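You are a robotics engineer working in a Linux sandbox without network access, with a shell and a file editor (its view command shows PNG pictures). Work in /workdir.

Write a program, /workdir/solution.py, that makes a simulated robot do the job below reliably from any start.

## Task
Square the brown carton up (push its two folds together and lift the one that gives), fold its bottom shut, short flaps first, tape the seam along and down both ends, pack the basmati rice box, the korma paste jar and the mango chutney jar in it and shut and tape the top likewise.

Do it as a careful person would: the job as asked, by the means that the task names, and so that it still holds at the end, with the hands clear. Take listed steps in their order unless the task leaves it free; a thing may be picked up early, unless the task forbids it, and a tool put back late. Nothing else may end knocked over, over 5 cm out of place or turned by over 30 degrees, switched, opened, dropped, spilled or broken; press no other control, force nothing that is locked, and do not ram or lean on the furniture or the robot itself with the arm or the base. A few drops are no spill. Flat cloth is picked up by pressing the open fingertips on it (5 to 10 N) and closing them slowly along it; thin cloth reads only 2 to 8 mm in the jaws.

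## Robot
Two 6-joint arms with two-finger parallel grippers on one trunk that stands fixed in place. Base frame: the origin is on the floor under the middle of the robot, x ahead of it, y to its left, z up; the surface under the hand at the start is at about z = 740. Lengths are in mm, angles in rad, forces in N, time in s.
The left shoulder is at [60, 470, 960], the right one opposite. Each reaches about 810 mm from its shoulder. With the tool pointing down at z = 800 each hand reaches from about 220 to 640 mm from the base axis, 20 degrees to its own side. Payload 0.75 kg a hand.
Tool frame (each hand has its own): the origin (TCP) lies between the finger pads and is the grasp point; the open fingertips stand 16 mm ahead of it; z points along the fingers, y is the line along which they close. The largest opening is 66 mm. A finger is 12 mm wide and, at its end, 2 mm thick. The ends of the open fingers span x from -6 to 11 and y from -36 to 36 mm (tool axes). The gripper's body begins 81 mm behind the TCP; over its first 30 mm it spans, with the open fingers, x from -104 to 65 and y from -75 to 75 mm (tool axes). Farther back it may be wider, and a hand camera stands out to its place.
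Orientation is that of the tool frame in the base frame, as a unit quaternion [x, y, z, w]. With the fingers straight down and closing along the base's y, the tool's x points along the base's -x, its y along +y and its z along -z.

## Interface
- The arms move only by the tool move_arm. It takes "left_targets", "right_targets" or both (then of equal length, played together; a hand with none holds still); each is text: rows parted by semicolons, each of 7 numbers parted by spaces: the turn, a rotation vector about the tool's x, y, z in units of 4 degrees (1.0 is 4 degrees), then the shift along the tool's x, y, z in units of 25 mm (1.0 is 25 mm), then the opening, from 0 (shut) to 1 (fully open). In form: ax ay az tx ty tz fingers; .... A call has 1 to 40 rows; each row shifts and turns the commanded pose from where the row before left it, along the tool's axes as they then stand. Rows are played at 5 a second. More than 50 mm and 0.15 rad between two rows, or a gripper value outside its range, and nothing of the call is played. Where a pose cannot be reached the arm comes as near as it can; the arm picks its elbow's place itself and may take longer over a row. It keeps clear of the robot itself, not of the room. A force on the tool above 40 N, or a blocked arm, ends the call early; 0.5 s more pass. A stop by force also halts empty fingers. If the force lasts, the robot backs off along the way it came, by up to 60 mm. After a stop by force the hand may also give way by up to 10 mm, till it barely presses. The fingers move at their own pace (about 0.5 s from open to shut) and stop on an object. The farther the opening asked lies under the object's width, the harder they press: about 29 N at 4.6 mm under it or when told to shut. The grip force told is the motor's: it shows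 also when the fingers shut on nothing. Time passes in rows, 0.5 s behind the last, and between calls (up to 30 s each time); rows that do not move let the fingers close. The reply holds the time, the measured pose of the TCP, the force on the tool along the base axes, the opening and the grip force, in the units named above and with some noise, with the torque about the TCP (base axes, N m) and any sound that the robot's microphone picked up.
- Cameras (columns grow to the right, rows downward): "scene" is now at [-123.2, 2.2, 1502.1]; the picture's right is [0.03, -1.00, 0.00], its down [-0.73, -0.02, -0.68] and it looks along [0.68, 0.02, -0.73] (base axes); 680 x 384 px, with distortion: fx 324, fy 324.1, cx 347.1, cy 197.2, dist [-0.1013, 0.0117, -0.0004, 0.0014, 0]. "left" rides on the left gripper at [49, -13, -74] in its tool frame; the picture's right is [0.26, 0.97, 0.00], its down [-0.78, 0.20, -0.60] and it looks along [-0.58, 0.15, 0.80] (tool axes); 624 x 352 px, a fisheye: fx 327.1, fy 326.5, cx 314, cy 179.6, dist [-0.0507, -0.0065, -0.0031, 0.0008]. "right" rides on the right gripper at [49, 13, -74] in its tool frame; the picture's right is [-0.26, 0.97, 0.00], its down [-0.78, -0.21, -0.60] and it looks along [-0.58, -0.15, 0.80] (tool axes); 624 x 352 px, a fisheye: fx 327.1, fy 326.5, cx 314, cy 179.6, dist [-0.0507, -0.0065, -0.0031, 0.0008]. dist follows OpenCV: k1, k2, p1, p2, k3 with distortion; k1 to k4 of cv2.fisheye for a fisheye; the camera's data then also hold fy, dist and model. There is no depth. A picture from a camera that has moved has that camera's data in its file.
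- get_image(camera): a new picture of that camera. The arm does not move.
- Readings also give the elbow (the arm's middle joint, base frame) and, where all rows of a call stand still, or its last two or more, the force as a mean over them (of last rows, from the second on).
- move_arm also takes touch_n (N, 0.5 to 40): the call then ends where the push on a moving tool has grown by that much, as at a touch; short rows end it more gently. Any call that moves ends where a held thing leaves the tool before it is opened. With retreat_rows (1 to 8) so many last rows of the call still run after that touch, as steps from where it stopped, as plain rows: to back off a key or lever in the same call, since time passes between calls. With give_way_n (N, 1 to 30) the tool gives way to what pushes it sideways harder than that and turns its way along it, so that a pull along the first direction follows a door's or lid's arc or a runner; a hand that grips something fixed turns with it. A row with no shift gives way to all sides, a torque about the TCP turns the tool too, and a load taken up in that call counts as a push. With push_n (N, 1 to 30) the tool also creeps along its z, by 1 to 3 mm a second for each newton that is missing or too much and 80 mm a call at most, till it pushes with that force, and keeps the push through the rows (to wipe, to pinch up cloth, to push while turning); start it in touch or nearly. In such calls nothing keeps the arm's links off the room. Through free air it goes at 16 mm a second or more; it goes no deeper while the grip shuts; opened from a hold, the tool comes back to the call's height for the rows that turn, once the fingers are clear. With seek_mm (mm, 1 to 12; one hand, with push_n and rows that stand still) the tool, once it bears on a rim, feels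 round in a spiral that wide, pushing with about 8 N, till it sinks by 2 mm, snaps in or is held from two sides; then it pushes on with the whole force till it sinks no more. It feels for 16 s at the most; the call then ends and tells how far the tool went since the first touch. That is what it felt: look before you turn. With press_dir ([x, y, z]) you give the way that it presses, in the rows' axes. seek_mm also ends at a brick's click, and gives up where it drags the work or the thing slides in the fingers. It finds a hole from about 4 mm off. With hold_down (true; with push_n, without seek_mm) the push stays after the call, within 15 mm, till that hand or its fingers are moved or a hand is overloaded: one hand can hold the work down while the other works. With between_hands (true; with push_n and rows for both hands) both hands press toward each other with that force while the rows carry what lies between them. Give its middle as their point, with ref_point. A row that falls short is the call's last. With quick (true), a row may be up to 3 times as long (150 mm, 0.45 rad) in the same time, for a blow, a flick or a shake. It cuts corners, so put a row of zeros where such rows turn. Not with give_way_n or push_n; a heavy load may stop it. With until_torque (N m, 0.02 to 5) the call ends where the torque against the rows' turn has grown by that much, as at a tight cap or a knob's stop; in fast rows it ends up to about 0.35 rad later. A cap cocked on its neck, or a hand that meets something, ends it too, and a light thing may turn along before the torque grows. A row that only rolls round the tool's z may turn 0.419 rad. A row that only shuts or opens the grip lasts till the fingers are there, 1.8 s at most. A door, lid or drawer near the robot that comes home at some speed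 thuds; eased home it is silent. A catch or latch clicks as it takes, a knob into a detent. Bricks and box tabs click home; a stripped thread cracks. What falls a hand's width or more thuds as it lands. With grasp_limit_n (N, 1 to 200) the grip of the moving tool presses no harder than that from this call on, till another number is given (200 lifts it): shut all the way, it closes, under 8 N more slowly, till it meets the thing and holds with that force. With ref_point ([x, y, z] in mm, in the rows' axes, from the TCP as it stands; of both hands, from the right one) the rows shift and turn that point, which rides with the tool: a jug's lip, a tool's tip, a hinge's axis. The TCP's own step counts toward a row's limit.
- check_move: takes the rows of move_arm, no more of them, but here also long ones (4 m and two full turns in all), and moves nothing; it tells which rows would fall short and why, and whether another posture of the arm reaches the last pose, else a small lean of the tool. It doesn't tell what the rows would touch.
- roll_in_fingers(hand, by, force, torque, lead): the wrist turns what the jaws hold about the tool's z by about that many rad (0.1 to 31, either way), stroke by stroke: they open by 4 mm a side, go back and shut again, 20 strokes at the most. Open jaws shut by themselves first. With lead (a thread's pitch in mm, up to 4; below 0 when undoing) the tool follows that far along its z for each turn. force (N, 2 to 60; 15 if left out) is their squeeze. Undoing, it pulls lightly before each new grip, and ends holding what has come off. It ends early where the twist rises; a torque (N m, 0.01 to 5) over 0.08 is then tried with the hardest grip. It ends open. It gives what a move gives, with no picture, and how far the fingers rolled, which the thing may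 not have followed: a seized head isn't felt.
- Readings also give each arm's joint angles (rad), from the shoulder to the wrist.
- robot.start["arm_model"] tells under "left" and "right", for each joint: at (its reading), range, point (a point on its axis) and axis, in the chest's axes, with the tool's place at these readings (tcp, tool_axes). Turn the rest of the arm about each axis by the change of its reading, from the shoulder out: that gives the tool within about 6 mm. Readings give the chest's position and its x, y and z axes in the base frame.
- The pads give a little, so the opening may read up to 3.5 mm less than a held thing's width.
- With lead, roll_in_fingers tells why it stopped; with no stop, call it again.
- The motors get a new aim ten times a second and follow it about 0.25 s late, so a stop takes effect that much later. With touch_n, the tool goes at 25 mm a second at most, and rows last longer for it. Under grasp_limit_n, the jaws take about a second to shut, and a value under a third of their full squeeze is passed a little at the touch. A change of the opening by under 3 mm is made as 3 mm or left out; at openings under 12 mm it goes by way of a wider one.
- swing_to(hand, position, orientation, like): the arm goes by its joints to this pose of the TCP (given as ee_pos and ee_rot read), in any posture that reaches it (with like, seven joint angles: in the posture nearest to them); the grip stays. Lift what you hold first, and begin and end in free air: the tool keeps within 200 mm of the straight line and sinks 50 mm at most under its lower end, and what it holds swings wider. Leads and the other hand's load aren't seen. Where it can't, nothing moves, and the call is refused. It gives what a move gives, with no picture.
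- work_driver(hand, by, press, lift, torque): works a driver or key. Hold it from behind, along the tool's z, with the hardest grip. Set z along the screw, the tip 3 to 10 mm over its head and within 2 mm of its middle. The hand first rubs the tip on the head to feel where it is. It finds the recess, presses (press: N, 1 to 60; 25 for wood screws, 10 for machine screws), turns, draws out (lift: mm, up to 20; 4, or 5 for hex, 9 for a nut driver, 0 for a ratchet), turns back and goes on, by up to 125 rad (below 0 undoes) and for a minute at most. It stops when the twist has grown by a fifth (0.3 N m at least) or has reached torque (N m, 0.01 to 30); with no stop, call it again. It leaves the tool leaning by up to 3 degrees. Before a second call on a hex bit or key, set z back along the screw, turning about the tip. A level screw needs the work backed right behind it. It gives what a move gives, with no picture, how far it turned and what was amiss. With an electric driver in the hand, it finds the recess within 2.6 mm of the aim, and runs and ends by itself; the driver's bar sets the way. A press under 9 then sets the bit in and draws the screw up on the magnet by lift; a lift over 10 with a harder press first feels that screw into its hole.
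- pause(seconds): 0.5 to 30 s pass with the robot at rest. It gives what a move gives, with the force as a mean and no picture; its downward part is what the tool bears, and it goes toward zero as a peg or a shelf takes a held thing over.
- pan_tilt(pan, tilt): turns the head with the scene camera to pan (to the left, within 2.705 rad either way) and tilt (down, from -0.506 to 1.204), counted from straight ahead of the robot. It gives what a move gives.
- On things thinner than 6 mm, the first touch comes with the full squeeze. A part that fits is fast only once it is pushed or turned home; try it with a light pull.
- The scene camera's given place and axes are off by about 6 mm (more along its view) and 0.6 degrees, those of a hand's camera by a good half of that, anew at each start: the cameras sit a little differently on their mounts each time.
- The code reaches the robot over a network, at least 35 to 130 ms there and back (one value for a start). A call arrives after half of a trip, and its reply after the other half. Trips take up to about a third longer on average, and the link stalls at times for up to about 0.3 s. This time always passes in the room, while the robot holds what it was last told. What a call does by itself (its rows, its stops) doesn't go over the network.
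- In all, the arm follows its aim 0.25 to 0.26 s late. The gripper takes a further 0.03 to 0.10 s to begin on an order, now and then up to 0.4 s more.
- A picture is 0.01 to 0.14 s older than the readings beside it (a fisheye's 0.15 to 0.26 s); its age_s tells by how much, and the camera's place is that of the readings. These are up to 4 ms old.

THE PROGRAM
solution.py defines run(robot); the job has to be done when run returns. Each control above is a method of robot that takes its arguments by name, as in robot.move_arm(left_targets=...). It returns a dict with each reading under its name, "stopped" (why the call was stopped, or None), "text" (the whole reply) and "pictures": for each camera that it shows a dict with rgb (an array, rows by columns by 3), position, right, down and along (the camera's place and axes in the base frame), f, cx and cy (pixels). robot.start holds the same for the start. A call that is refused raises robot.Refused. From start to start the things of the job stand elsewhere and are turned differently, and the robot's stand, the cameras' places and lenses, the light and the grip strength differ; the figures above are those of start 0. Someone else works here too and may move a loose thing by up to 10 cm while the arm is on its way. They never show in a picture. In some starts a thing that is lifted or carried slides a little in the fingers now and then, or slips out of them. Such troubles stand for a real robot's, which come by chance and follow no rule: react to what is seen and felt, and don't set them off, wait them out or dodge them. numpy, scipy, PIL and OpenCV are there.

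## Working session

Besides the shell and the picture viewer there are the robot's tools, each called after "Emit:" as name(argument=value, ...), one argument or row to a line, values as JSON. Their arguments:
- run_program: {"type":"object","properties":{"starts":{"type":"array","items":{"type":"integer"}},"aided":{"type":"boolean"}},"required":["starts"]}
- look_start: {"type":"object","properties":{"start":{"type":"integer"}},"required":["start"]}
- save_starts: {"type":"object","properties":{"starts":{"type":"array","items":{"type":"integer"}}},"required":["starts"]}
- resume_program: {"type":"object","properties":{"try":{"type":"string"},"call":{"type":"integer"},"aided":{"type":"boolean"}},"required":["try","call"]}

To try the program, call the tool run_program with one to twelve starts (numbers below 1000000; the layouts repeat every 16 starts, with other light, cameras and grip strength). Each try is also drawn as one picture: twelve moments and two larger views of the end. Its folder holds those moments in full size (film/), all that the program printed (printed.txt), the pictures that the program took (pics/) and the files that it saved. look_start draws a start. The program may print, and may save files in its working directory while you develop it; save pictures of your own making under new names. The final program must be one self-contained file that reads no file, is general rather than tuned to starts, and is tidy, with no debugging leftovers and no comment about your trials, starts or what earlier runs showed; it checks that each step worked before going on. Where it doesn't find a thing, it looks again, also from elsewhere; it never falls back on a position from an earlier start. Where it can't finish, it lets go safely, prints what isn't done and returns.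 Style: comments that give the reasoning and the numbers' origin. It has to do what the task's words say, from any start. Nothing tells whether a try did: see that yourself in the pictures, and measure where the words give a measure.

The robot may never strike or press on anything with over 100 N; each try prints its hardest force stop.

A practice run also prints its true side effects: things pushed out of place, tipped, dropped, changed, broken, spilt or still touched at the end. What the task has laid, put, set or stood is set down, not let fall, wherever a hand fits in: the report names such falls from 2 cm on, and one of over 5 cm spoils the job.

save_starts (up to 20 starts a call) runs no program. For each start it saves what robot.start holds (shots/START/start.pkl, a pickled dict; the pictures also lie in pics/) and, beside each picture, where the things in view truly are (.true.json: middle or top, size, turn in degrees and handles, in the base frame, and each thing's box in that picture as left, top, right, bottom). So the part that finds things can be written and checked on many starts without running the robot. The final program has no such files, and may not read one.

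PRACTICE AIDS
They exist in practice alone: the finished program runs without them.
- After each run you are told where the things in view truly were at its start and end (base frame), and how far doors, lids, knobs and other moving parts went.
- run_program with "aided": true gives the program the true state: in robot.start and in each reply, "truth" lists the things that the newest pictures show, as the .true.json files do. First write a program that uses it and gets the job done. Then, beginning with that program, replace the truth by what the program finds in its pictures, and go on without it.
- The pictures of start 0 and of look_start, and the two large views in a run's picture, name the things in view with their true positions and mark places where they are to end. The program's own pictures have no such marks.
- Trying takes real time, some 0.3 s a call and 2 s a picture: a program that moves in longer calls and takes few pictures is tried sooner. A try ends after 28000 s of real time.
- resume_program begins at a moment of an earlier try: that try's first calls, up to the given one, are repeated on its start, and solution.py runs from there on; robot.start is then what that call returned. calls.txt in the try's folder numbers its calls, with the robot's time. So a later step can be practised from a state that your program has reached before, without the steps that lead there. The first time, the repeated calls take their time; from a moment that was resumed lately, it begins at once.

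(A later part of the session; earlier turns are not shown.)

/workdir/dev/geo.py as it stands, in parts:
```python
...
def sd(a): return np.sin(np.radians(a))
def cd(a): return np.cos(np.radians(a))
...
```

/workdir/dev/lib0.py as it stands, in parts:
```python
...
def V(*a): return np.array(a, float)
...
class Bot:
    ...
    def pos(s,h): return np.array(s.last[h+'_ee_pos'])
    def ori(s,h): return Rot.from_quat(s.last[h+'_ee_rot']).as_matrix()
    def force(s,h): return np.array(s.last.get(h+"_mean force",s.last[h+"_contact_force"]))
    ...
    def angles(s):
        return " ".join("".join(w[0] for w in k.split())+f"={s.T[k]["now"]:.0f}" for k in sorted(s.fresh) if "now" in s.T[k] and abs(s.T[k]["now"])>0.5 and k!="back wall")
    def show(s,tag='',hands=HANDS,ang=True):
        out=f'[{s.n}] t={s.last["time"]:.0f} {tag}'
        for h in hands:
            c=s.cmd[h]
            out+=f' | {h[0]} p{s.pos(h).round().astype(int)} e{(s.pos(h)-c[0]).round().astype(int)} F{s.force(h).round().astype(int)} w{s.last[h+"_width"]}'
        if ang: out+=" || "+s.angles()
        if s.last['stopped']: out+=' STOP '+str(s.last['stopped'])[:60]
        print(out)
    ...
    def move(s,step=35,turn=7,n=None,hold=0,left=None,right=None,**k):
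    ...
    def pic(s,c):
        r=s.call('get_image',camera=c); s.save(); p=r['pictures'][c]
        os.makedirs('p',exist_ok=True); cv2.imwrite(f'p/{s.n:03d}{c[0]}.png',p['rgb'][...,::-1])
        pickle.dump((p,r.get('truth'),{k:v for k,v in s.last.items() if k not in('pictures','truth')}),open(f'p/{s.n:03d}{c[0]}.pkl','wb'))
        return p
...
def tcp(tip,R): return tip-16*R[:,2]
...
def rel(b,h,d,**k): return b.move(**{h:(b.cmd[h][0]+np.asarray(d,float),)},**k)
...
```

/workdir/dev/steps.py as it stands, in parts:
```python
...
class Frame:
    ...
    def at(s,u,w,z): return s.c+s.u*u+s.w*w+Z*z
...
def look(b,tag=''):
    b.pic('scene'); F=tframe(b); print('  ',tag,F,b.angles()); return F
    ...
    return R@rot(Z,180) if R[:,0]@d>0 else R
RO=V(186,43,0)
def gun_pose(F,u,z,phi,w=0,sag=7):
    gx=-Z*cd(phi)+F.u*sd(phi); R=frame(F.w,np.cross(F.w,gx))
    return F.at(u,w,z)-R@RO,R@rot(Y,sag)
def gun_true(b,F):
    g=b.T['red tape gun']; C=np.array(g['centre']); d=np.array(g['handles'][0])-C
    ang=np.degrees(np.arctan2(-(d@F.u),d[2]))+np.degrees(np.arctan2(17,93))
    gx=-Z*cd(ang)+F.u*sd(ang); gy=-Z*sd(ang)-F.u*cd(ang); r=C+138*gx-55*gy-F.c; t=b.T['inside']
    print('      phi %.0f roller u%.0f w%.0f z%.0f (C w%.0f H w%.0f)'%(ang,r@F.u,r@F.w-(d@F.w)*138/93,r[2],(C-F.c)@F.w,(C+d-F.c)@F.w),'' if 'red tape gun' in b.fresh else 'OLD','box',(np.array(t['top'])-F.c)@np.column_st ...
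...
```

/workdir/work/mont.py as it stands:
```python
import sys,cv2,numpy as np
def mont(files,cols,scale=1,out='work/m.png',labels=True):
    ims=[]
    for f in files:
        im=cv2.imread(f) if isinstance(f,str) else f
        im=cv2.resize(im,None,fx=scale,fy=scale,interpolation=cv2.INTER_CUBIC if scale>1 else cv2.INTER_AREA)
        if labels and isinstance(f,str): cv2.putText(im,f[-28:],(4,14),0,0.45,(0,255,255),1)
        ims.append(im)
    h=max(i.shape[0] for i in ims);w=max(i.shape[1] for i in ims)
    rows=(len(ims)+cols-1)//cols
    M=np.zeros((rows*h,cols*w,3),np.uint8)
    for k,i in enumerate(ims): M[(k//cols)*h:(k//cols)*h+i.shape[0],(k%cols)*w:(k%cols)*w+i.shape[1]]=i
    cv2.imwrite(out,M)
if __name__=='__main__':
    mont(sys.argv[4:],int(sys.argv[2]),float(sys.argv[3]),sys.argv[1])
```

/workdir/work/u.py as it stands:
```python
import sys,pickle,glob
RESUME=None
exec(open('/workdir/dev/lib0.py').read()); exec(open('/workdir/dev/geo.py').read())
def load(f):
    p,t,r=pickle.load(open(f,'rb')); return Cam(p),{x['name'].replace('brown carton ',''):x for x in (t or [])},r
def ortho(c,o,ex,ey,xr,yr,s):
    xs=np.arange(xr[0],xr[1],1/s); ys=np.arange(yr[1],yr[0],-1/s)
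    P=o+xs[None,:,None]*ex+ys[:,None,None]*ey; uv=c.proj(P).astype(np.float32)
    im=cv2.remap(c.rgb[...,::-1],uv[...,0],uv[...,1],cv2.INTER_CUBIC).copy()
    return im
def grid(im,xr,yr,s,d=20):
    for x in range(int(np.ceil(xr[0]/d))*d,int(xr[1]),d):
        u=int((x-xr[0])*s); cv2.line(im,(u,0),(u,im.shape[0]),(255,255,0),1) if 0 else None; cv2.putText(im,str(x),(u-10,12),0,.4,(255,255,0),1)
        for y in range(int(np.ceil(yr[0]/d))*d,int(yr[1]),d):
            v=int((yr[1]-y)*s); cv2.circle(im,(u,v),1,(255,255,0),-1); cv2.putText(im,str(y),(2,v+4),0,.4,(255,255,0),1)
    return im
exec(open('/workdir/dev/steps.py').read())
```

```bash
cd /workdir; ./last 3 0.8 | cut -c1-230
```

```text
runs/047_start10/
    c[346.5 -45. ] psi49.2 bbf=1 btf=1 fbf=-1 lbf=89 ltf=-1 lw=87 rbf=95 rtf=1 rw=87
[111] t=157 long | l p[366 -11 933] e[18  8  7] F[ 3  2 11] w0.0 | r p[350 -70 938] e[ 4  1 12] F[-1 -4 11] w0.0 || bbf=90 fbf=90 lbf=90 ltf=-1 lw=87 rbf=94 rtf=1 rw=87
   long c[339.5 -46.5] psi49.7 bbf=53 fbf=53 ftf=2 lbf=89 ltf=-1 lw=87 rbf=92 rtf=1 rw=87
[120] t=180 held | l p[278   0 937] e[ 0 -5 11] F[ 0 -3 12] w25.9 | r p[ 421 -450  996] e[ 1  0 -4] F[5 0 0] w65.5 || bbf=85 btf=4 fbf=90 ftf=-2 lbf=90 ltf=-1 lw=87 rbf=92 rw=87
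    c[346.  -38.5] psi49.5 bbf=85 btf=4 fbf=90 ftf=-2 lbf=90 ltf=-1 lw=87 rbf=92 rw=87
[ -3.8  23.8 120.8   0.   35.4 166.2]
[125] t=190  | l p[278   0 937] e[ 0 -5 11] F[-1 -2 12] w25.9 | r p[ 412 -493  770] e[3 1 4] F[-2  0  5] w22.3 || bbf=85 btf=4 fbf=90 ftf=-2 lbf=90 ltf=-1 lw=87 rbf=92 rw=87
[127] t=193  | l p[278   0 937] e[ 0 -5 11] F[-1 -3 13] w25.9 | r p[ 405 -492  972] e[ -4   1 -14] F[  2   0 -11] w21.6 || bbf=85 btf=4 fbf=90 ftf=-2 lbf=90 ltf=-1 lw=87 rbf=92 rw=87
[129] t=200 pre | l p[278   0 937] e[ 0 -5 11] F[-1 -2 13] w25.9 | r p[ 578 -240 1044] e[-2 -2 -6] F[-10  -2  -3] w21.6 || bbf=85 btf=4 fbf=90 ftf=-2 lbf=90 ltf=-1 lw=87 rbf=92 rw=87
      phi 21 roller u-191 w-23 z881 (C w-4 H w9)  box [  3.1   0.6 911. ] 49.0
```

View /workdir/work/m.png

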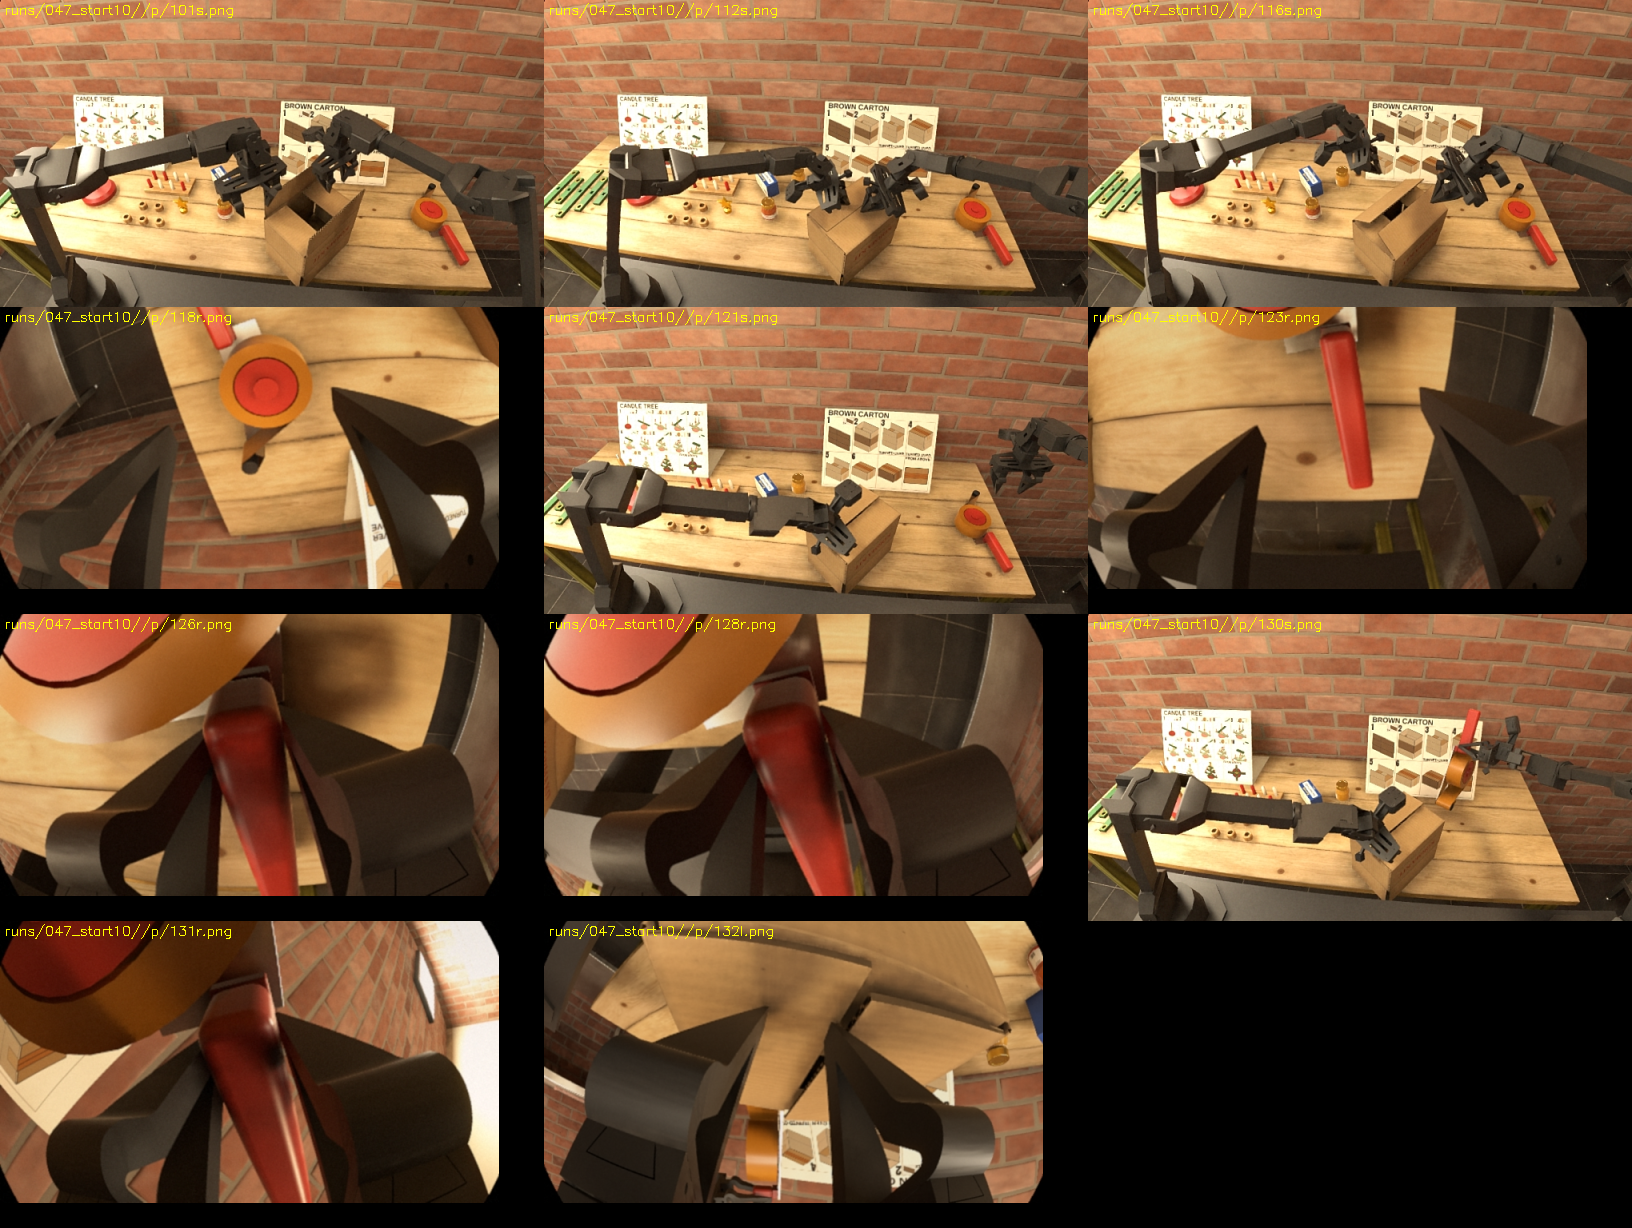

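```bash
cd /workdir; cat > dev/e.py <<'E'
def run(robot):
    b=Bot(robot); T=b.T; F=look(b); zt=919
    rel(b,'left',F.w*7,step=4,hold=1)
    def go(u,z,phi,pic=True,**k):
        b.move(right=gun_pose(F,u,z,phi,w=2,sag=0),**k)
        if pic: b.pic('scene'); b.show((u,z,phi),['right']); gun_true(b,F)
    go(-160,zt-45,20,step=10,hold=1)
    for u in (-135,-125,-117,-110): go(u,zt-45,20,step=4,hold=1)
    b.pic('left')
    go(-112,zt-20,20,step=4); go(-112,zt+5,20,step=4); go(-105,zt+12,15,step=4); go(-85,zt+5,10,step=4); b.pic('left'); go(-40,zt+3,10,step=6);  go(0,zt+3,10,step=6); b.pic('left')
E
./mk dev/e.py 047 132
```

```text
(no output)
```

Emit:
resume_program(
  try="047_start10",
  call=132,
  aided=true,
)

```text
start 10: the program ran to its end; ended at 224 s after 27 calls; force stops 0; side effects: kit carton front bottom is still touched; kit gun is still touched; kit carton back bottom is still touched; picture: runs/048_start10/film.png
truly, at the start (base frame, mm): brown carton middle [445.0, -55.0, 742.0], turned -90.0 degrees; basmati rice box middle [572.0, 280.0, 773.0], turned 40.0 degrees; brown carton inside top [400.0, -55.0, 818.0], turned -90.0 degrees; korma paste jar middle [610.0, 165.0, 773.0], turned 123.0 degrees; mango chutney jar middle [447.0, 241.0, 773.0], turned -113.0 degrees; brown carton left bottom flap middle [360.0, -20.0, 748.0], turned to 0.0 degrees (shut 90.0, open 0.0); brown carton front bottom flap middle [356.0, -55.0, 742.0], turned to 0.0 degrees (shut 90.0, open 0.0); lid middle [447.0, 241.0, 802.0], turned -113.0 degrees; brown carton left wall middle [445.0, -20.0, 748.0], turned to 2.0 degrees (shut 90.0, open 0.0); brown carton back bottom flap middle [356.0, -205.0, 751.0], turned to 0.0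 degrees (shut 90.0, open 0.0); brown carton back wall middle [445.0, -205.0, 751.0], turned to 178.0 degrees (shut 90.0, open 0.0); brown carton left top flap middle [530.0, -20.0, 748.0], turned to 0.0 degrees (shut 90.0, open 0.0); brown carton front top flap middle [534.0, -55.0, 742.0], turned to 0.0 degrees (shut 90.0, open 0.0); gold star middle [445.0, 395.0, 777.0], turned -90.0 degrees; brown carton back top flap middle [534.0, -205.0, 751.0], turned to 0.0 degrees (shut 90.0, open 0.0); wooden bead middle [380.0, 456.0, 752.0], turned 90.0 degrees
truly, at the end (base frame, mm): brown carton middle [293.0, -93.0, 867.0], turned -41.0 degrees; basmati rice box middle [572.0, 280.0, 773.0], turned 40.0 degrees; brown carton inside top [342.0, -35.0, 912.0], turned -41.0 degrees; korma paste jar middle [610.0, 165.0, 773.0], turned 123.0 degrees; mango chutney jar middle [447.0, 241.0, 773.0], turned -113.0 degrees; brown carton left bottom flap middle [288.0, 10.0, 913.0], turned to 90.0 degrees (shut 90.0, open 0.0); red tape gun middle [446.0, -115.0, 1045.0], turned -41.0 degrees; brown carton front bottom flap middle [317.0, -64.0, 918.0], turned to 90.3 degrees (shut 90.0, open 0.0); brown carton left wall middle [260.0, 36.0, 866.0], turned to 87.4 degrees (shut 90.0, open 0.0); brown carton back bottom flap middle [372.0, -9.0, 922.0], turned to 84.7 degrees (shut 90.0, open 0.0); brown carton back wall middle [398.0, 19.0, 868.0], turned to 92.6 degrees (shut 90.0, open 0.0); brown carton right bottom flap middle [402.0, -83.0, 914.0], turned to 91.4 degrees (shut 90.0, open 0.0); brown carton left top flap middle [261.0, 36.0, 781.0], turned to -1.2 degrees (shut 90.0, open 0.0); brown carton front top flap middle [293.0, -95.0, 779.0], turned to -2.2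 degrees (shut 90.0, open 0.0); brown carton back top flap middle [397.0, 16.0, 779.0], turned to 5.1 degrees (shut 90.0, open 0.0); brown carton right wall middle [430.0, -110.0, 869.0], turned to 87.4 degrees (shut 90.0, open 0.0)
truly, parts that move: brown carton left bottom flap turns from 90 (shut) to 0 (open) degrees: 0 at the start, 0 to 90 on the way, 90 at the end; brown carton front bottom flap turns from 90 (shut) to 0 (open) degrees: 0 at the start, -1.4 to 90.3 on the way, 90.3 at the end; brown carton left wall turns from 90 (shut) to 0 (open) degrees: 2 at the start, 2 to 87.4 on the way, 87.4 at the end; brown carton back bottom flap turns from 90 (shut) to 0 (open) degrees: 0 at the start, 0 to 90.3 on the way, 84.7 at the end; brown carton back wall turns from 90 (shut) to 0 (open) degrees: 178 at the start, 92.6 to 178 on the way, 92.6 at the end; brown carton left top flap turns from 90 (shut) to 0 (open) degrees: 0 at the start, -1.3 to 0 on the way, -1.2 at the end; brown carton front top flap turns from 90 (shut) to 0 (open) degrees: 0 at the start, -2.4 to 1.6 on the way, -2.2 at the end; brown carton back top flap turns from 90 (shut) to 0 (open) degrees: 0 at the start, -0.3 to 5.3 on the way, 5.1 at the end
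```

```bash
cd /workdir; ./last 4 0.6 | cut -c1-200; d=$(ls -dt runs/*/ | head -1); python3 work/mont.py work/m.png 2 0.9 $d/p/*l.png $(ls $d/p/*s.png | tail -1)
```

```text
runs/048_start10/
    c[346.5 -38.5] psi49.4 bbf=85 btf=4 fbf=90 ftf=-2 lbf=90 ltf=-1 lw=87 rbf=92 rw=87
[136] t=204 (-160, 874, 20) | r p[ 549 -209 1028] e[ 0  0 -6] F[ 5  0 -1] w21.6 || bbf=85 btf=5 fbf=90 ftf=-2 lbf=90 ltf=-1 lw=87 rbf=92 rw=87
      phi 16 roller u-159 w7 z859 (C w8 H w8)  box [  4.2   1.  911. ] 49.0
[138] t=206 (-135, 874, 20) | r p[ 531 -193 1019] e[  2  -1 -15] F[ 12   3 -11] w21.6 || bbf=85 btf=5 fbf=90 ftf=-2 lbf=90 ltf=-1 lw=87 rbf=92 rw=87
      phi 17 roller u-134 w8 z851 (C w8 H w8)  box [  4.2   1.  911. ] 49.0
[140] t=207 (-125, 874, 20) | r p[ 525 -187 1018] e[  3  -1 -16] F[ 13   3 -12] w21.6 || bbf=85 btf=5 fbf=90 ftf=-2 lbf=90 ltf=-1 lw=87 rbf=92 rw=87
      phi 16 roller u-127 w6 z849 (C w7 H w8)  box [  4.2   1.  911. ] 49.0
[142] t=209 (-117, 874, 20) | r p[ 521 -185 1019] e[  5  -4 -15] F[ 12   2 -10] w21.6 || bbf=85 btf=5 fbf=90 ftf=-2 lbf=90 ltf=-1 lw=87 rbf=92 rw=87
      phi 16 roller u-123 w4 z849 (C w6 H w8)  box [  4.2   1.  911. ] 49.0
[144] t=210 (-110, 874, 20) | r p[ 518 -184 1019] e[  7  -8 -15] F[ 13   3 -11] w21.6 || bbf=85 btf=5 fbf=90 ftf=-2 lbf=90 ltf=-1 lw=87 rbf=92 rw=87
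      phi 15 roller u-123 w6 z849 (C w6 H w6)  box [  4.2   1.  911. ] 49.0
[147] t=212 (-112, 899, 20) | r p[ 515 -185 1038] e[  3  -7 -21] F[  3  -1 -14] w21.6 || bbf=85 btf=5 fbf=90 ftf=-2 lbf=90 ltf=-1 lw=87 rbf=92 rw=87
      phi 15 roller u-122 w0 z867 (C w2 H w4)  box [  4.2   1.  911. ] 49.0
[149] t=214 (-112, 924, 20) | r p[ 515 -184 1062] e[  3  -6 -22] F[  4  -1 -13] w21.6 || bbf=85 btf=5 fbf=90 ftf=-2 lbf=90 ltf=-1 lw=87 rbf=92 rw=87
      phi 15 roller u-122 w1 z892 (C w4 H w5)  box [  4.2   1.  911. ] 49.0
[151] t=216 (-105, 931, 15) | r p[ 503 -172 1081] e[  8  -8 -19] F[  9   1 -11] w21.6 || bbf=85 btf=5 fbf=90 ftf=-2 lbf=90 ltf=-1 lw=87 rbf=92 rw=87
      phi 10 roller u-121 w4 z904 (C w5 H w6)  box [  4.2   1.  911. ] 49.0
    >> heard: rip
[153] t=219 (-85, 924, 10) | r p[ 482 -156 1087] e[ 13 -15 -13] F[15  4 -6] w21.6 || bbf=85 btf=5 fbf=90 ftf=-2 lbf=90 ltf=-1 lw=87 rbf=91 rw=87
      phi 1 roller u-121 w6 z902 (C w4 H w3)  box [  4.9   0.4 912. ] 49.0
[156] t=221 (-40, 922, 10) | r p[ 455 -130 1086] e[ 20 -18 -12] F[16  3 -7] w24.1 || bbf=85 btf=5 fbf=90 ftf=-2 lbf=90 ltf=-1 lw=87 rbf=91 rw=87
      phi -10 roller u-120 w7 z895 (C w6 H w5)  box [  4.9   0.4 912. ] 49.0
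[158] t=223 (0, 922, 10) | r p[ 432 -108 1086] e[ 28 -22 -12] F[ 16   1 -10] w26.6 || bbf=85 btf=5 fbf=90 ftf=-2 lbf=90 ltf=-1 lw=87 rbf=91 rw=87
      phi -19 roller u-119 w7 z897 (C w7 H w7)  box [  5.7  -0.3 912. ] 49.0
```

View /workdir/work/m.png

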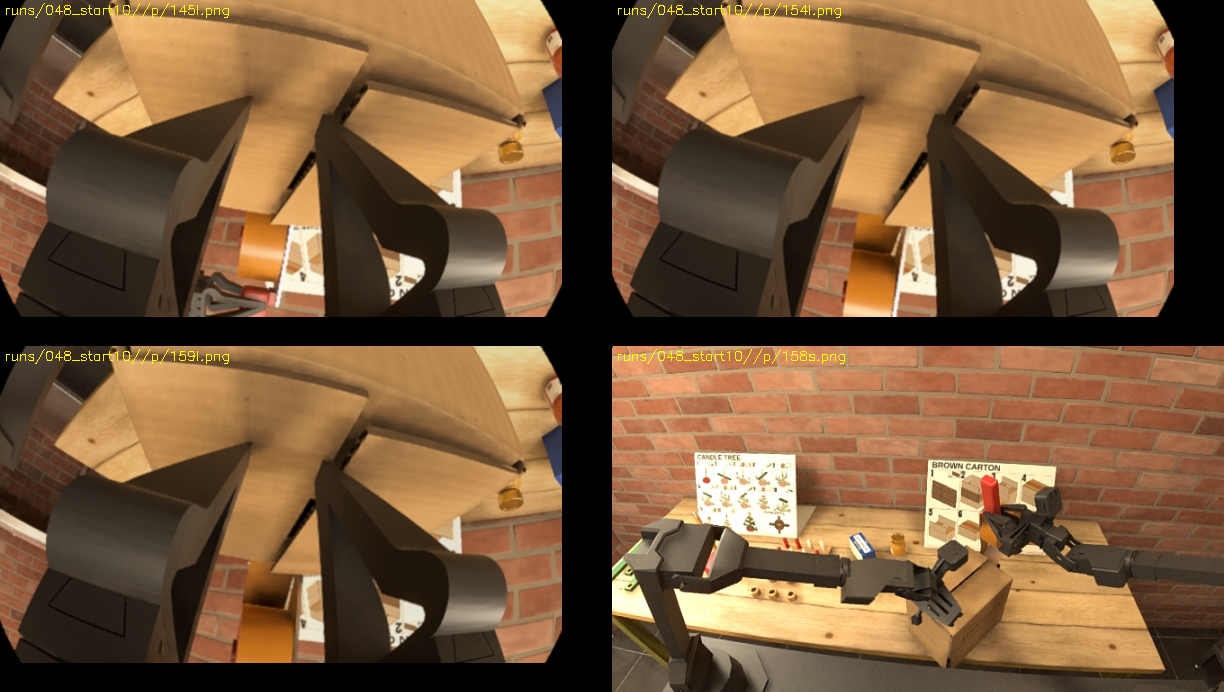

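```bash
cd /workdir; cat > dev/e.py <<'E'
def run(robot):
    b=Bot(robot); T=b.T; F=look(b); zt=919
    rel(b,'left',F.w*12,step=4,hold=1)
    def go(u,z,phi,pic=True,**k):
        b.move(right=gun_pose(F,u,z,phi,w=-4,sag=0),**k)
        if pic: b.pic('scene'); b.show((u,z,phi),['right'],0); gun_true(b,F)
    go(-160,zt-25,30,step=10,hold=1)
    go(-110,zt-25,30,step=6,hold=1); go(-92,zt-25,30,step=4,hold=1)
    for z in (-10,5,20,35,45): go(-92,zt+z,30,step=4)
    b.pic('left'); print(b.angles())
    go(-92,zt+15,25,step=4); go(-92,zt,15,step=4);  b.pic('left')
    for u in (-60,-20,10):
        R=b.cmd['right'][1]; d=R.T@-Z
        b.move(right=(b.cmd['right'][0]+F.u*32,),step=6,push_n=3,press_dir=[float(x) for x in d]); print(b.last['text'][-300:].replace('\n',' | ') if u==-60 else '')
        b.pic('scene'); b.show(u,['right'],0); gun_true(b,F)
    b.pic('left')
E
./mk dev/e.py 047 132
```

```text
(no output)
```

Emit:
resume_program(
  try="047_start10",
  call=132,
  aided=true,
)

```text
start 10: the program ran to its end; ended at 225 s after 31 calls; force stops 0; side effects: kit carton front bottom is still touched; kit gun is still touched; kit carton back bottom is still touched; picture: runs/049_start10/film.png
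truly, at the start (base frame, mm): brown carton middle [445.0, -55.0, 742.0], turned -90.0 degrees; basmati rice box middle [572.0, 280.0, 773.0], turned 40.0 degrees; brown carton inside top [400.0, -55.0, 818.0], turned -90.0 degrees; korma paste jar middle [610.0, 165.0, 773.0], turned 123.0 degrees; mango chutney jar middle [447.0, 241.0, 773.0], turned -113.0 degrees; brown carton left bottom flap middle [360.0, -20.0, 748.0], turned to 0.0 degrees (shut 90.0, open 0.0); brown carton front bottom flap middle [356.0, -55.0, 742.0], turned to 0.0 degrees (shut 90.0, open 0.0); lid middle [447.0, 241.0, 802.0], turned -113.0 degrees; brown carton left wall middle [445.0, -20.0, 748.0], turned to 2.0 degrees (shut 90.0, open 0.0); brown carton back bottom flap middle [356.0, -205.0, 751.0], turned to 0.0 degrees (shut 90.0, open 0.0); brown carton back wall middle [445.0, -205.0, 751.0], turned to 178.0 degrees (shut 90.0, open 0.0); brown carton left top flap middle [530.0, -20.0, 748.0], turned to 0.0 degrees (shut 90.0, open 0.0); brown carton front top flap middle [534.0, -55.0, 742.0], turned to 0.0 degrees (shut 90.0, open 0.0); gold star middle [445.0, 395.0, 777.0], turned -90.0 degrees; brown carton back top flap middle [534.0, -205.0, 751.0], turned to 0.0 degrees (shut 90.0, open 0.0); wooden bead middle [380.0, 456.0, 752.0], turned 90.0 degrees
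truly, at the end (base frame, mm): brown carton middle [295.0, -90.0, 867.0], turned -41.0 degrees; basmati rice box middle [572.0, 280.0, 773.0], turned 40.0 degrees; brown carton inside top [345.0, -32.0, 911.0], turned -41.0 degrees; korma paste jar middle [610.0, 165.0, 773.0], turned 123.0 degrees; mango chutney jar middle [447.0, 241.0, 773.0], turned -113.0 degrees; brown carton left bottom flap middle [290.0, 13.0, 913.0], turned to 90.0 degrees (shut 90.0, open 0.0); red tape gun middle [450.0, -132.0, 1006.0], turned -35.0 degrees; brown carton front bottom flap middle [320.0, -61.0, 917.0], turned to 90.3 degrees (shut 90.0, open 0.0); brown carton left wall middle [263.0, 39.0, 866.0], turned to 87.4 degrees (shut 90.0, open 0.0); brown carton back bottom flap middle [375.0, -7.0, 921.0], turned to 84.6 degrees (shut 90.0, open 0.0); brown carton right bottom flap middle [404.0, -81.0, 913.0], turned to 91.4 degrees (shut 90.0, open 0.0); brown carton back wall middle [400.0, 22.0, 867.0], turned to 92.6 degrees (shut 90.0, open 0.0); brown carton left top flap middle [263.0, 39.0, 781.0], turned to -1.2 degrees (shut 90.0, open 0.0); brown carton right wall middle [432.0, -107.0, 868.0], turned to 87.4 degrees (shut 90.0, open 0.0); brown carton front top flap middle [294.0, -92.0, 778.0], turned to -3.2 degrees (shut 90.0, open 0.0); brown carton back top flap middle [397.0, 17.0, 778.0], turned to 7.5 degrees (shut 90.0, open 0.0)
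truly, parts that move: brown carton left bottom flap turns from 90 (shut) to 0 (open) degrees: 0 at the start, 0 to 90 on the way, 90 at the end; brown carton front bottom flap turns from 90 (shut) to 0 (open) degrees: 0 at the start, 0 to 90.3 on the way, 90.3 at the end; brown carton left wall turns from 90 (shut) to 0 (open) degrees: 2 at the start, 2 to 87.4 on the way, 87.4 at the end; brown carton back bottom flap turns from 90 (shut) to 0 (open) degrees: 0 at the start, 0 to 84.6 on the way, 84.6 at the end; brown carton back wall turns from 90 (shut) to 0 (open) degrees: 178 at the start, 92.6 to 178 on the way, 92.6 at the end; brown carton left top flap turns from 90 (shut) to 0 (open) degrees: 0 at the start, -1.2 to 0 on the way, -1.2 at the end; brown carton front top flap turns from 90 (shut) to 0 (open) degrees: 0 at the start, -3.2 to 0 on the way, -3.2 at the end; brown carton back top flap turns from 90 (shut) to 0 (open) degrees: 0 at the start, 0 to 7.6 on the way, 7.5 at the end
```

```bash
cd /workdir; ./last 4 0.6 | cut -c1-320; d=$(ls -dt runs/*/ | head -1); python3 work/mont.py work/m.png 2 0.9 $d/p/*l.png $(ls $d/p/*s.png | tail -1)
```

```text
runs/049_start10/
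    c[346.5 -38.5] psi49.4 bbf=85 fbf=90 ftf=-2 lbf=90 ltf=-1 lw=87 rbf=92 rw=87
[136] t=204 (-160, 894, 30) | r p[ 564 -232 1032] e[ 0 -2 -1] F[1 0 1] w21.6
      phi 25 roller u-161 w0 z878 (C w1 H w1)  box [  4.    3.8 911. ] 49.0
[138] t=206 (-110, 894, 30) | r p[ 534 -206 1018] e[  8  -9 -15] F[ 14   1 -10] w21.6
      phi 25 roller u-122 w-2 z865 (C w-1 H w0)  box [  4.7   3.2 911. ] 49.0
[140] t=208 (-92, 894, 30) | r p[ 526 -203 1020] e[ 14 -17 -14] F[15 -1 -9] w21.6
      phi 22 roller u-122 w-2 z861 (C w-2 H w-2)  box [  4.7   3.2 911. ] 49.0
[142] t=210 (-92, 909, 30) | r p[ 523 -202 1030] e[ 10 -16 -19] F[  8   0 -12] w21.6
      phi 21 roller u-122 w-5 z869 (C w-4 H w-4)  box [  4.7   3.2 911. ] 49.0
[144] t=211 (-92, 924, 30) | r p[ 522 -202 1040] e[ 10 -16 -23] F[  4  -3 -14] w21.6
      phi 21 roller u-123 w-8 z880 (C w-6 H w-4)  box [  4.7   3.2 911. ] 49.0
    >> heard: rip
[146] t=212 (-92, 939, 30) | r p[ 522 -202 1056] e[  9 -15 -23] F[  5  -3 -13] w21.6
      phi 21 roller u-123 w-8 z895 (C w-6 H w-4)  box [  4.7   3.2 911. ] 49.0
    >> heard: rip
[148] t=214 (-92, 954, 30) | r p[ 520 -202 1071] e[  8 -16 -23] F[  4  -2 -14] w21.6
      phi 21 roller u-121 w-7 z910 (C w-6 H w-6)  box [  4.7   3.2 911. ] 49.0
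[150] t=215 (-92, 964, 30) | r p[ 521 -201 1080] e[  9 -15 -24] F[  5  -3 -14] w21.6
      phi 21 roller u-122 w-7 z917 (C w-5 H w-3)  box [  4.7   3.2 911. ] 49.0
bbf=85 btf=8 fbf=90 ftf=-3 lbf=90 ltf=-1 lw=87 rbf=92 rw=87
[153] t=217 (-92, 934, 25) | r p[ 512 -193 1077] e[ 10 -15  -7] F[ 7  0 -3] w21.6
      phi 17 roller u-120 w-2 z909 (C w-4 H w-4)  box [  4.7   3.2 911. ] 49.0
[155] t=220 (-92, 919, 15) | r p[ 493 -171 1073] e[ 11 -11 -14] F[15  2 -9] w21.6
      phi 7 roller u-120 w-0 z893 (C w-1 H w-1)  box [  4.7   3.2 911. ] 49.0
    >> heard: rip
 [0.545, 0.103, 0.0, 2.147, -0.426, -0.702, 0.517] | right_elbow: [137.0, -423.2, 1251.9] | right joints allow a turn about the tool's z of: [2.443, -3.665] | chest position: [0.1, -0.1, 959.8] | chest axes: [[1.0, 0.0, 0.0], [0.0, 1.0, 0.0001], [0.0, -0.0001, 1.0]] | head pan, tilt: [0.091, 0.709] | heard: rip
[158] t=222 -60 | r p[ 474 -157 1060] e[ 16 -18 -28] F[13  0 -4] w23.0
      phi -0 roller u-120 w-2 z873 (C w-3 H w-3)  box [  4.7   3.2 911. ] 49.0

[160] t=223 -20 | r p[ 452 -140 1052] e[ 19 -22 -35] F[ 6 -5  2] w25.2
      phi -9 roller u-119 w-0 z861 (C w-3 H w-5)  box [  4.7   3.2 911. ] 49.0

[162] t=225 10 | r p[ 440 -129 1049] e[ 31 -31 -38] F[10 -6  2] w26.6
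      phi -13 roller u-118 w-2 z859 (C w-4 H w-5)  box [  5.4   4.  911. ] 49.0
```

View /workdir/work/m.png

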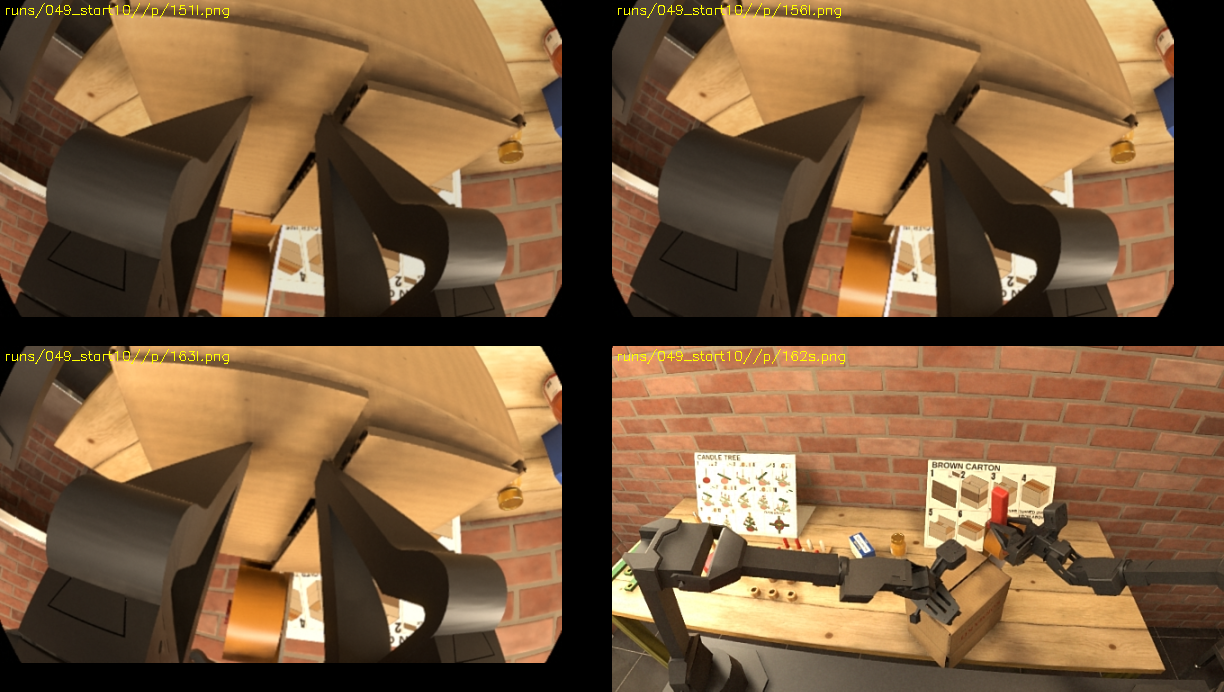

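```bash
cd /workdir; cat > work/t.py <<'E'
exec(open('/workdir/work/u.py').read())
import sys
F=Frame((346.5,-38.5),49.4)
for f in sorted(glob.glob(f'runs/{sys.argv[1]}*/p/*s.pkl')):
    c,T,r=load(f)
    if 'red tape gun' not in T: continue
    p=np.array(r['right_ee_pos']); R=Rot.from_quat(r['right_ee_rot']).as_matrix()
    g=T['red tape gun']; C=np.array(g['centre']); H=np.array(g['handles'][0]); B=np.column_stack([F.u,F.w,Z])
    ro=(p+R@RO-F.c)@B; phi=np.degrees(np.arctan2(R[:,0]@F.u,-R[2,0]))
    d=H-C; ang=np.degrees(np.arctan2(-(d@F.u),d[2]))+np.degrees(np.arctan2(17,93)); gx=-Z*cd(ang)+F.u*sd(ang); gy=-Z*sd(ang)-F.u*cd(ang); rt=(C+138*gx-55*gy-F.c)@B
    print(f[-8:-4],'read roller',ro,'phi %.0f'%phi,'true',rt,'%.0f'%ang,'C in tool',(C-p)@R,'H',(H-p)@R)
E
python3 work/t.py 049
```

```text
133s read roller [-187.9  -27.2  897.1] phi 26 true [-190.5   -3.3  881.4] 21 C in tool [54.9 -9.8  7. ] H [-37.5  14.7   7. ]
136s read roller [-161.5   -6.2  892.2] phi 30 true [-161.2    0.5  878.1] 25 C in tool [56.6 -8.3  6.3] H [-35.5  15.8   6.2]
138s read roller [-123.4   -7.3  876.9] phi 29 true [-122.1   -0.7  865.3] 25 C in tool [55.1 -6.5  6. ] H [-37.   17.2   4.9]
140s read roller [-119.6   -6.8  875. ] phi 28 true [-121.9   -2.4  861.4] 22 C in tool [54.5 -7.4  6.1] H [-37.1  18.1   4.4]
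142s read roller [-118.5  -10.1  882.8] phi 27 true [-121.9   -4.4  869.2] 21 C in tool [53.9 -7.6  6. ] H [-37.2  18.2   4. ]
144s read roller [-117.4  -12.3  894.1] phi 27 true [-122.5   -5.8  879.5] 21 C in tool [53.4 -8.   5.7] H [-37.3  18.7   3.7]
146s read roller [-116.3  -11.9  910. ] phi 27 true [-122.5   -5.8  894.5] 21 C in tool [53.6 -8.9  5.7] H [-37.   18.2   3.8]
148s read roller [-115.6  -13.7  925. ] phi 27 true [-121.    -6.5  910.2] 21 C in tool [53.6 -8.8  6.4] H [-37.3  17.6   3.7]
150s read roller [-115.   -12.1  934. ] phi 27 true [-122.1   -5.   917.3] 21 C in tool [54.  -9.6  6.3] H [-37.4  18.1   4.2]
153s read roller [-115.    -7.3  922.1] phi 23 true [-120.    -3.6  909.3] 17 C in tool [53.2 -7.7  5.8] H [-38.8  18.5   3.7]
155s read roller [-113.4   -7.   901.8] phi 13 true [-119.9   -0.6  893.2] 7 C in tool [50.  -5.8  5.7] H [-41.4  20.6   2.9]
158s read roller [-96.6  -7.7 885.1] phi 11 true [-120.1   -2.8  872.7] -0 C in tool [47.7 -9.3  5.8] H [-41.3  25.7   2.1]
160s read roller [-73.2  -4.3 875.8] phi 9 true [-119.1   -3.2  861.2] -9 C in tool [ 44.6 -13.4   5.4] H [-39.   32.2   1.6]
162s read roller [-60.1  -0.8 871.7] phi 8 true [-118.1   -3.6  859. ] -13 C in tool [ 41.6 -15.9   5. ] H [-39.   34.6   0.6]
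```

```bash
cd /workdir; cat >> dev/steps.py <<'E'
def settle(b,h,goal=None,tol=2.5,tries=3,mask=None,gain=1.0):
    goal=b.cmd[h][0].copy() if goal is None else goal
    for _ in range(tries):
        e=goal-b.pos(h)
        if mask is not None: e=e-mask*(e@mask)
        if np.linalg.norm(e)<tol: break
        rel(b,h,gain*e,step=8,hold=1)
def roller(b,F): return (b.pos('right')+b.ori('right')@RO-F.c)@np.column_stack([F.u,F.w,Z])
E
sed -i 's/^RO=V(186,43,0)/RO=V(188,57,6)/' dev/steps.py; cat > dev/e.py <<'E'
def run(robot):
    b=Bot(robot); T=b.T; F=look(b); zt=919
    R=b.cmd['left'][1]; b.move(left=(tcp(F.at(72,0,975),R),R,1),step=10,hold=1); F=look(b)
    b.move(left=(tcp(F.at(72,4,912),R),R,.68),step=8,hold=1); b.show('held'); F=look(b)
    off=V(0,0,0)
    def go(u,z,phi,pic=True,**k):
        b.move(right=gun_pose(F,u+off[0],z+off[2],phi,w=off[1],sag=0),**k)
        if pic: b.pic('scene'); print(b.n,(u,z,phi),'read',roller(b,F),b.force('right'),b.last['right_width']); gun_true(b,F)
        return V(u,0,z)-roller(b,F)
    go(-160,zt-50,30,step=10,hold=1); go(-92,zt-50,30,step=6,hold=1)
    off[1:]+=go(-92,zt-30,30,step=4)[1:]
    off[1:]+=go(-92,zt-5,30,step=4)[1:]
    for z in (5,13,20): go(-92,zt+z,30,step=4)
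    b.pic('left'); print(b.angles())
    off[2]=0
    go(-98,zt+10,20,step=4); go(-98,zt,10,step=4);  b.pic('left')
    for u in (-60,-20,10):
        R=b.cmd['right'][1]; d=R.T@-Z
        b.move(right=(b.cmd['right'][0]+F.u*34,),step=6,push_n=3,press_dir=[float(x) for x in d])
        b.pic('scene'); print(b.n,'read',roller(b,F),b.force('right')); gun_true(b,F)
    b.pic('left')
E
./mk dev/e.py 047 132
```

```text
(no output)
```

Emit:
resume_program(
  try="047_start10",
  call=132,
  aided=true,
)

```text
start 10: the program ran to its end; ended at 230 s after 32 calls; force stops 0; side effects: kit carton front bottom is still touched; kit gun is still touched; picture: runs/050_start10/film.png
truly, at the start (base frame, mm): brown carton middle [445.0, -55.0, 742.0], turned -90.0 degrees; basmati rice box middle [572.0, 280.0, 773.0], turned 40.0 degrees; brown carton inside top [400.0, -55.0, 818.0], turned -90.0 degrees; korma paste jar middle [610.0, 165.0, 773.0], turned 123.0 degrees; mango chutney jar middle [447.0, 241.0, 773.0], turned -113.0 degrees; brown carton left bottom flap middle [360.0, -20.0, 748.0], turned to 0.0 degrees (shut 90.0, open 0.0); brown carton front bottom flap middle [356.0, -55.0, 742.0], turned to 0.0 degrees (shut 90.0, open 0.0); lid middle [447.0, 241.0, 802.0], turned -113.0 degrees; brown carton left wall middle [445.0, -20.0, 748.0], turned to 2.0 degrees (shut 90.0, open 0.0); brown carton back bottom flap middle [356.0, -205.0, 751.0], turned to 0.0 degrees (shut 90.0, open 0.0); brown carton back wall middle [445.0, -205.0, 751.0], turned to 178.0 degrees (shut 90.0, open 0.0); brown carton left top flap middle [530.0, -20.0, 748.0], turned to 0.0 degrees (shut 90.0, open 0.0); brown carton front top flap middle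 [534.0, -55.0, 742.0], turned to 0.0 degrees (shut 90.0, open 0.0); gold star middle [445.0, 395.0, 777.0], turned -90.0 degrees; brown carton back top flap middle [534.0, -205.0, 751.0], turned to 0.0 degrees (shut 90.0, open 0.0); wooden bead middle [380.0, 456.0, 752.0], turned 90.0 degrees
truly, at the end (base frame, mm): brown carton middle [311.0, -42.0, 866.0], turned -52.0 degrees; basmati rice box middle [572.0, 280.0, 773.0], turned 40.0 degrees; brown carton inside top [371.0, 5.0, 911.0], turned -52.0 degrees; korma paste jar middle [610.0, 165.0, 773.0], turned 123.0 degrees; mango chutney jar middle [447.0, 241.0, 773.0], turned -113.0 degrees; brown carton left bottom flap middle [325.0, 67.0, 913.0], turned to 90.2 degrees (shut 90.0, open 0.0); brown carton front bottom flap middle [341.0, -19.0, 917.0], turned to 90.3 degrees (shut 90.0, open 0.0); red tape gun middle [455.0, -101.0, 1002.0], turned -44.0 degrees; brown carton left wall middle [301.0, 96.0, 866.0], turned to 92.4 degrees (shut 90.0, open 0.0); brown carton back bottom flap middle [404.0, 39.0, 940.0], turned to 53.0 degrees (shut 90.0, open 0.0); brown carton right bottom flap middle [413.0, -52.0, 912.0], turned to 91.4 degrees (shut 90.0, open 0.0); brown carton back wall middle [428.0, 57.0, 866.0], turned to 87.6 degrees (shut 90.0, open 0.0); brown carton left top flap middle [300.0, 97.0, 781.0], turned to -1.2 degrees (shut 90.0, open 0.0); brown carton right wall middle [438.0, -81.0, 866.0], turned to 92.4 degrees (shut 90.0, open 0.0); brown carton front top flap middle [308.0, -44.0, 778.0], turned to -4.8 degrees (shut 90.0, open 0.0); brown carton back top flap middle [426.0, 56.0, 778.0], turned to 2.9 degrees (shut 90.0, open 0.0)
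truly, parts that move: brown carton left bottom flap turns from 90 (shut) to 0 (open) degrees: 0 at the start, 0 to 90.2 on the way, 90.2 at the end; brown carton front bottom flap turns from 90 (shut) to 0 (open) degrees: 0 at the start, 0 to 90.3 on the way, 90.3 at the end; brown carton left wall turns from 90 (shut) to 0 (open) degrees: 2 at the start, 2 to 92.4 on the way, 92.4 at the end; brown carton back bottom flap turns from 90 (shut) to 0 (open) degrees: 0 at the start, 0 to 84.6 on the way, 53 at the end; brown carton back wall turns from 90 (shut) to 0 (open) degrees: 178 at the start, 87.6 to 178 on the way, 87.6 at the end; brown carton left top flap turns from 90 (shut) to 0 (open) degrees: 0 at the start, -1.2 to 0 on the way, -1.2 at the end; brown carton front top flap turns from 90 (shut) to 0 (open) degrees: 0 at the start, -4.8 to 0 on the way, -4.8 at the end; brown carton back top flap turns from 90 (shut) to 0 (open) degrees: 0 at the start, 0 to 5.1 on the way, 2.9 at the end
```

```bash
cd /workdir; ./last 4 0.6 | cut -c1-200; d=$(ls -dt runs/*/ | head -1); python3 work/mont.py work/m.png 2 0.9 $d/p/*l.png $(ls $d/p/*s.png | tail -1)
```

```text
runs/050_start10/
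    c[346.5 -38.5] psi49.4 bbf=85 fbf=90 ftf=-2 lbf=90 ltf=-1 lw=87 rbf=92 rw=87
    c[364.5 -12. ] psi41.6 bbf=53 fbf=63 ftf=-2 lbf=90 ltf=-1 lw=87 rbf=91 rw=87
[136] t=206 held | l p[305  39 937] e[ -9 -10  11] F[-1 -7 13] w45.0 | r p[ 578 -240 1044] e[-2 -2 -6] F[-10  -1  -2] w21.6 || bbf=53 fbf=90 ftf=-3 lbf=90 ltf=-1 lw=87 rbf=91 rw=87
    c[371.5   0.5] psi37.7 bbf=53 btf=5 fbf=90 ftf=-3 lbf=90 ltf=-1 lw=87 rbf=91 rw=87
139 (-160, 869, 30) read [-161.    -1.1  868.4] [ 1.9 -0.8  1.6] 21.6
      phi 26 roller u-172 w1 z851 (C w-1 H w-3)  box [  3.5  -0.4 911. ] 38.0
141 (-92, 869, 30) read [-111.6   -1.3  851.5] [ 11.5   1.5 -11.5] 21.6
      phi 24 roller u-124 w-5 z837 (C w-4 H w-4)  box [  2.9   0.3 911. ] 38.0
143 (-92, 889, 30) read [-109.7   -4.7  864.5] [  5.8  -1.1 -13.1] 21.6
      phi 23 roller u-123 w-8 z850 (C w-7 H w-5)  box [  2.9   0.3 911. ] 38.0
145 (-92, 914, 30) read [-107.4   -0.9  910.7] [  2.3  -0.8 -13.9] 21.6
      phi 23 roller u-123 w-4 z894 (C w-1 H w1)  box [  2.9   0.3 911. ] 38.0
147 (-92, 924, 30) read [-106.9    0.6  924.9] [  3.3  -1.  -13.2] 21.6
      phi 23 roller u-122 w-1 z909 (C w0 H w2)  box [  2.9   0.3 911. ] 38.0
149 (-92, 932, 30) read [-106.1   -0.5  932.7] [  2.8  -0.7 -13. ] 21.6
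      phi 23 roller u-124 w-3 z916 (C w-0 H w2)  box [  2.9   0.3 911. ] 38.0
151 (-92, 939, 30) read [-99.4   1.3 947.5] [  1.7  -0.4 -11.8] 21.6
      phi 25 roller u-115 w0 z929 (C w1 H w2)  box [  2.9   0.3 911. ] 38.0
bbf=53 btf=5 fbf=90 ftf=-3 lbf=90 ltf=-1 lw=88 rbf=91 rw=88
154 (-98, 929, 20) read [-104.6    3.8  924.4] [ 3.   0.2 -0.4] 21.6
      phi 14 roller u-123 w4 z913 (C w3 H w1)  box [  3.7   1.  911. ] 38.0
156 (-98, 919, 10) read [-102.5   -0.3  900.9] [ 5.   3.5 -9.4] 21.6
      phi 4 roller u-122 w2 z897 (C w2 H w3)  box [  3.7   1.  911. ] 38.0
    >> heard: rip
159 read [-99.5   7.  896.4] [ 3.4 -4.1  1.9]
      phi -1 roller u-123 w9 z894 (C w3 H w-1)  box [  3.7   1.  911. ] 38.0
    >> heard: rip
161 read [-70.9   8.8 882. ] [ 3.5 -5.2  2.2]
      phi -8 roller u-116 w12 z877 (C w5 H w0)  box [  3.9   2.4 911. ] 38.0
163 read [-51.    8.8 859.2] [ -1.1 -15.    0.5]
      phi -14 roller u-112 w9 z855 (C w4 H w0)  box [  3.9   2.4 911. ] 38.0
```

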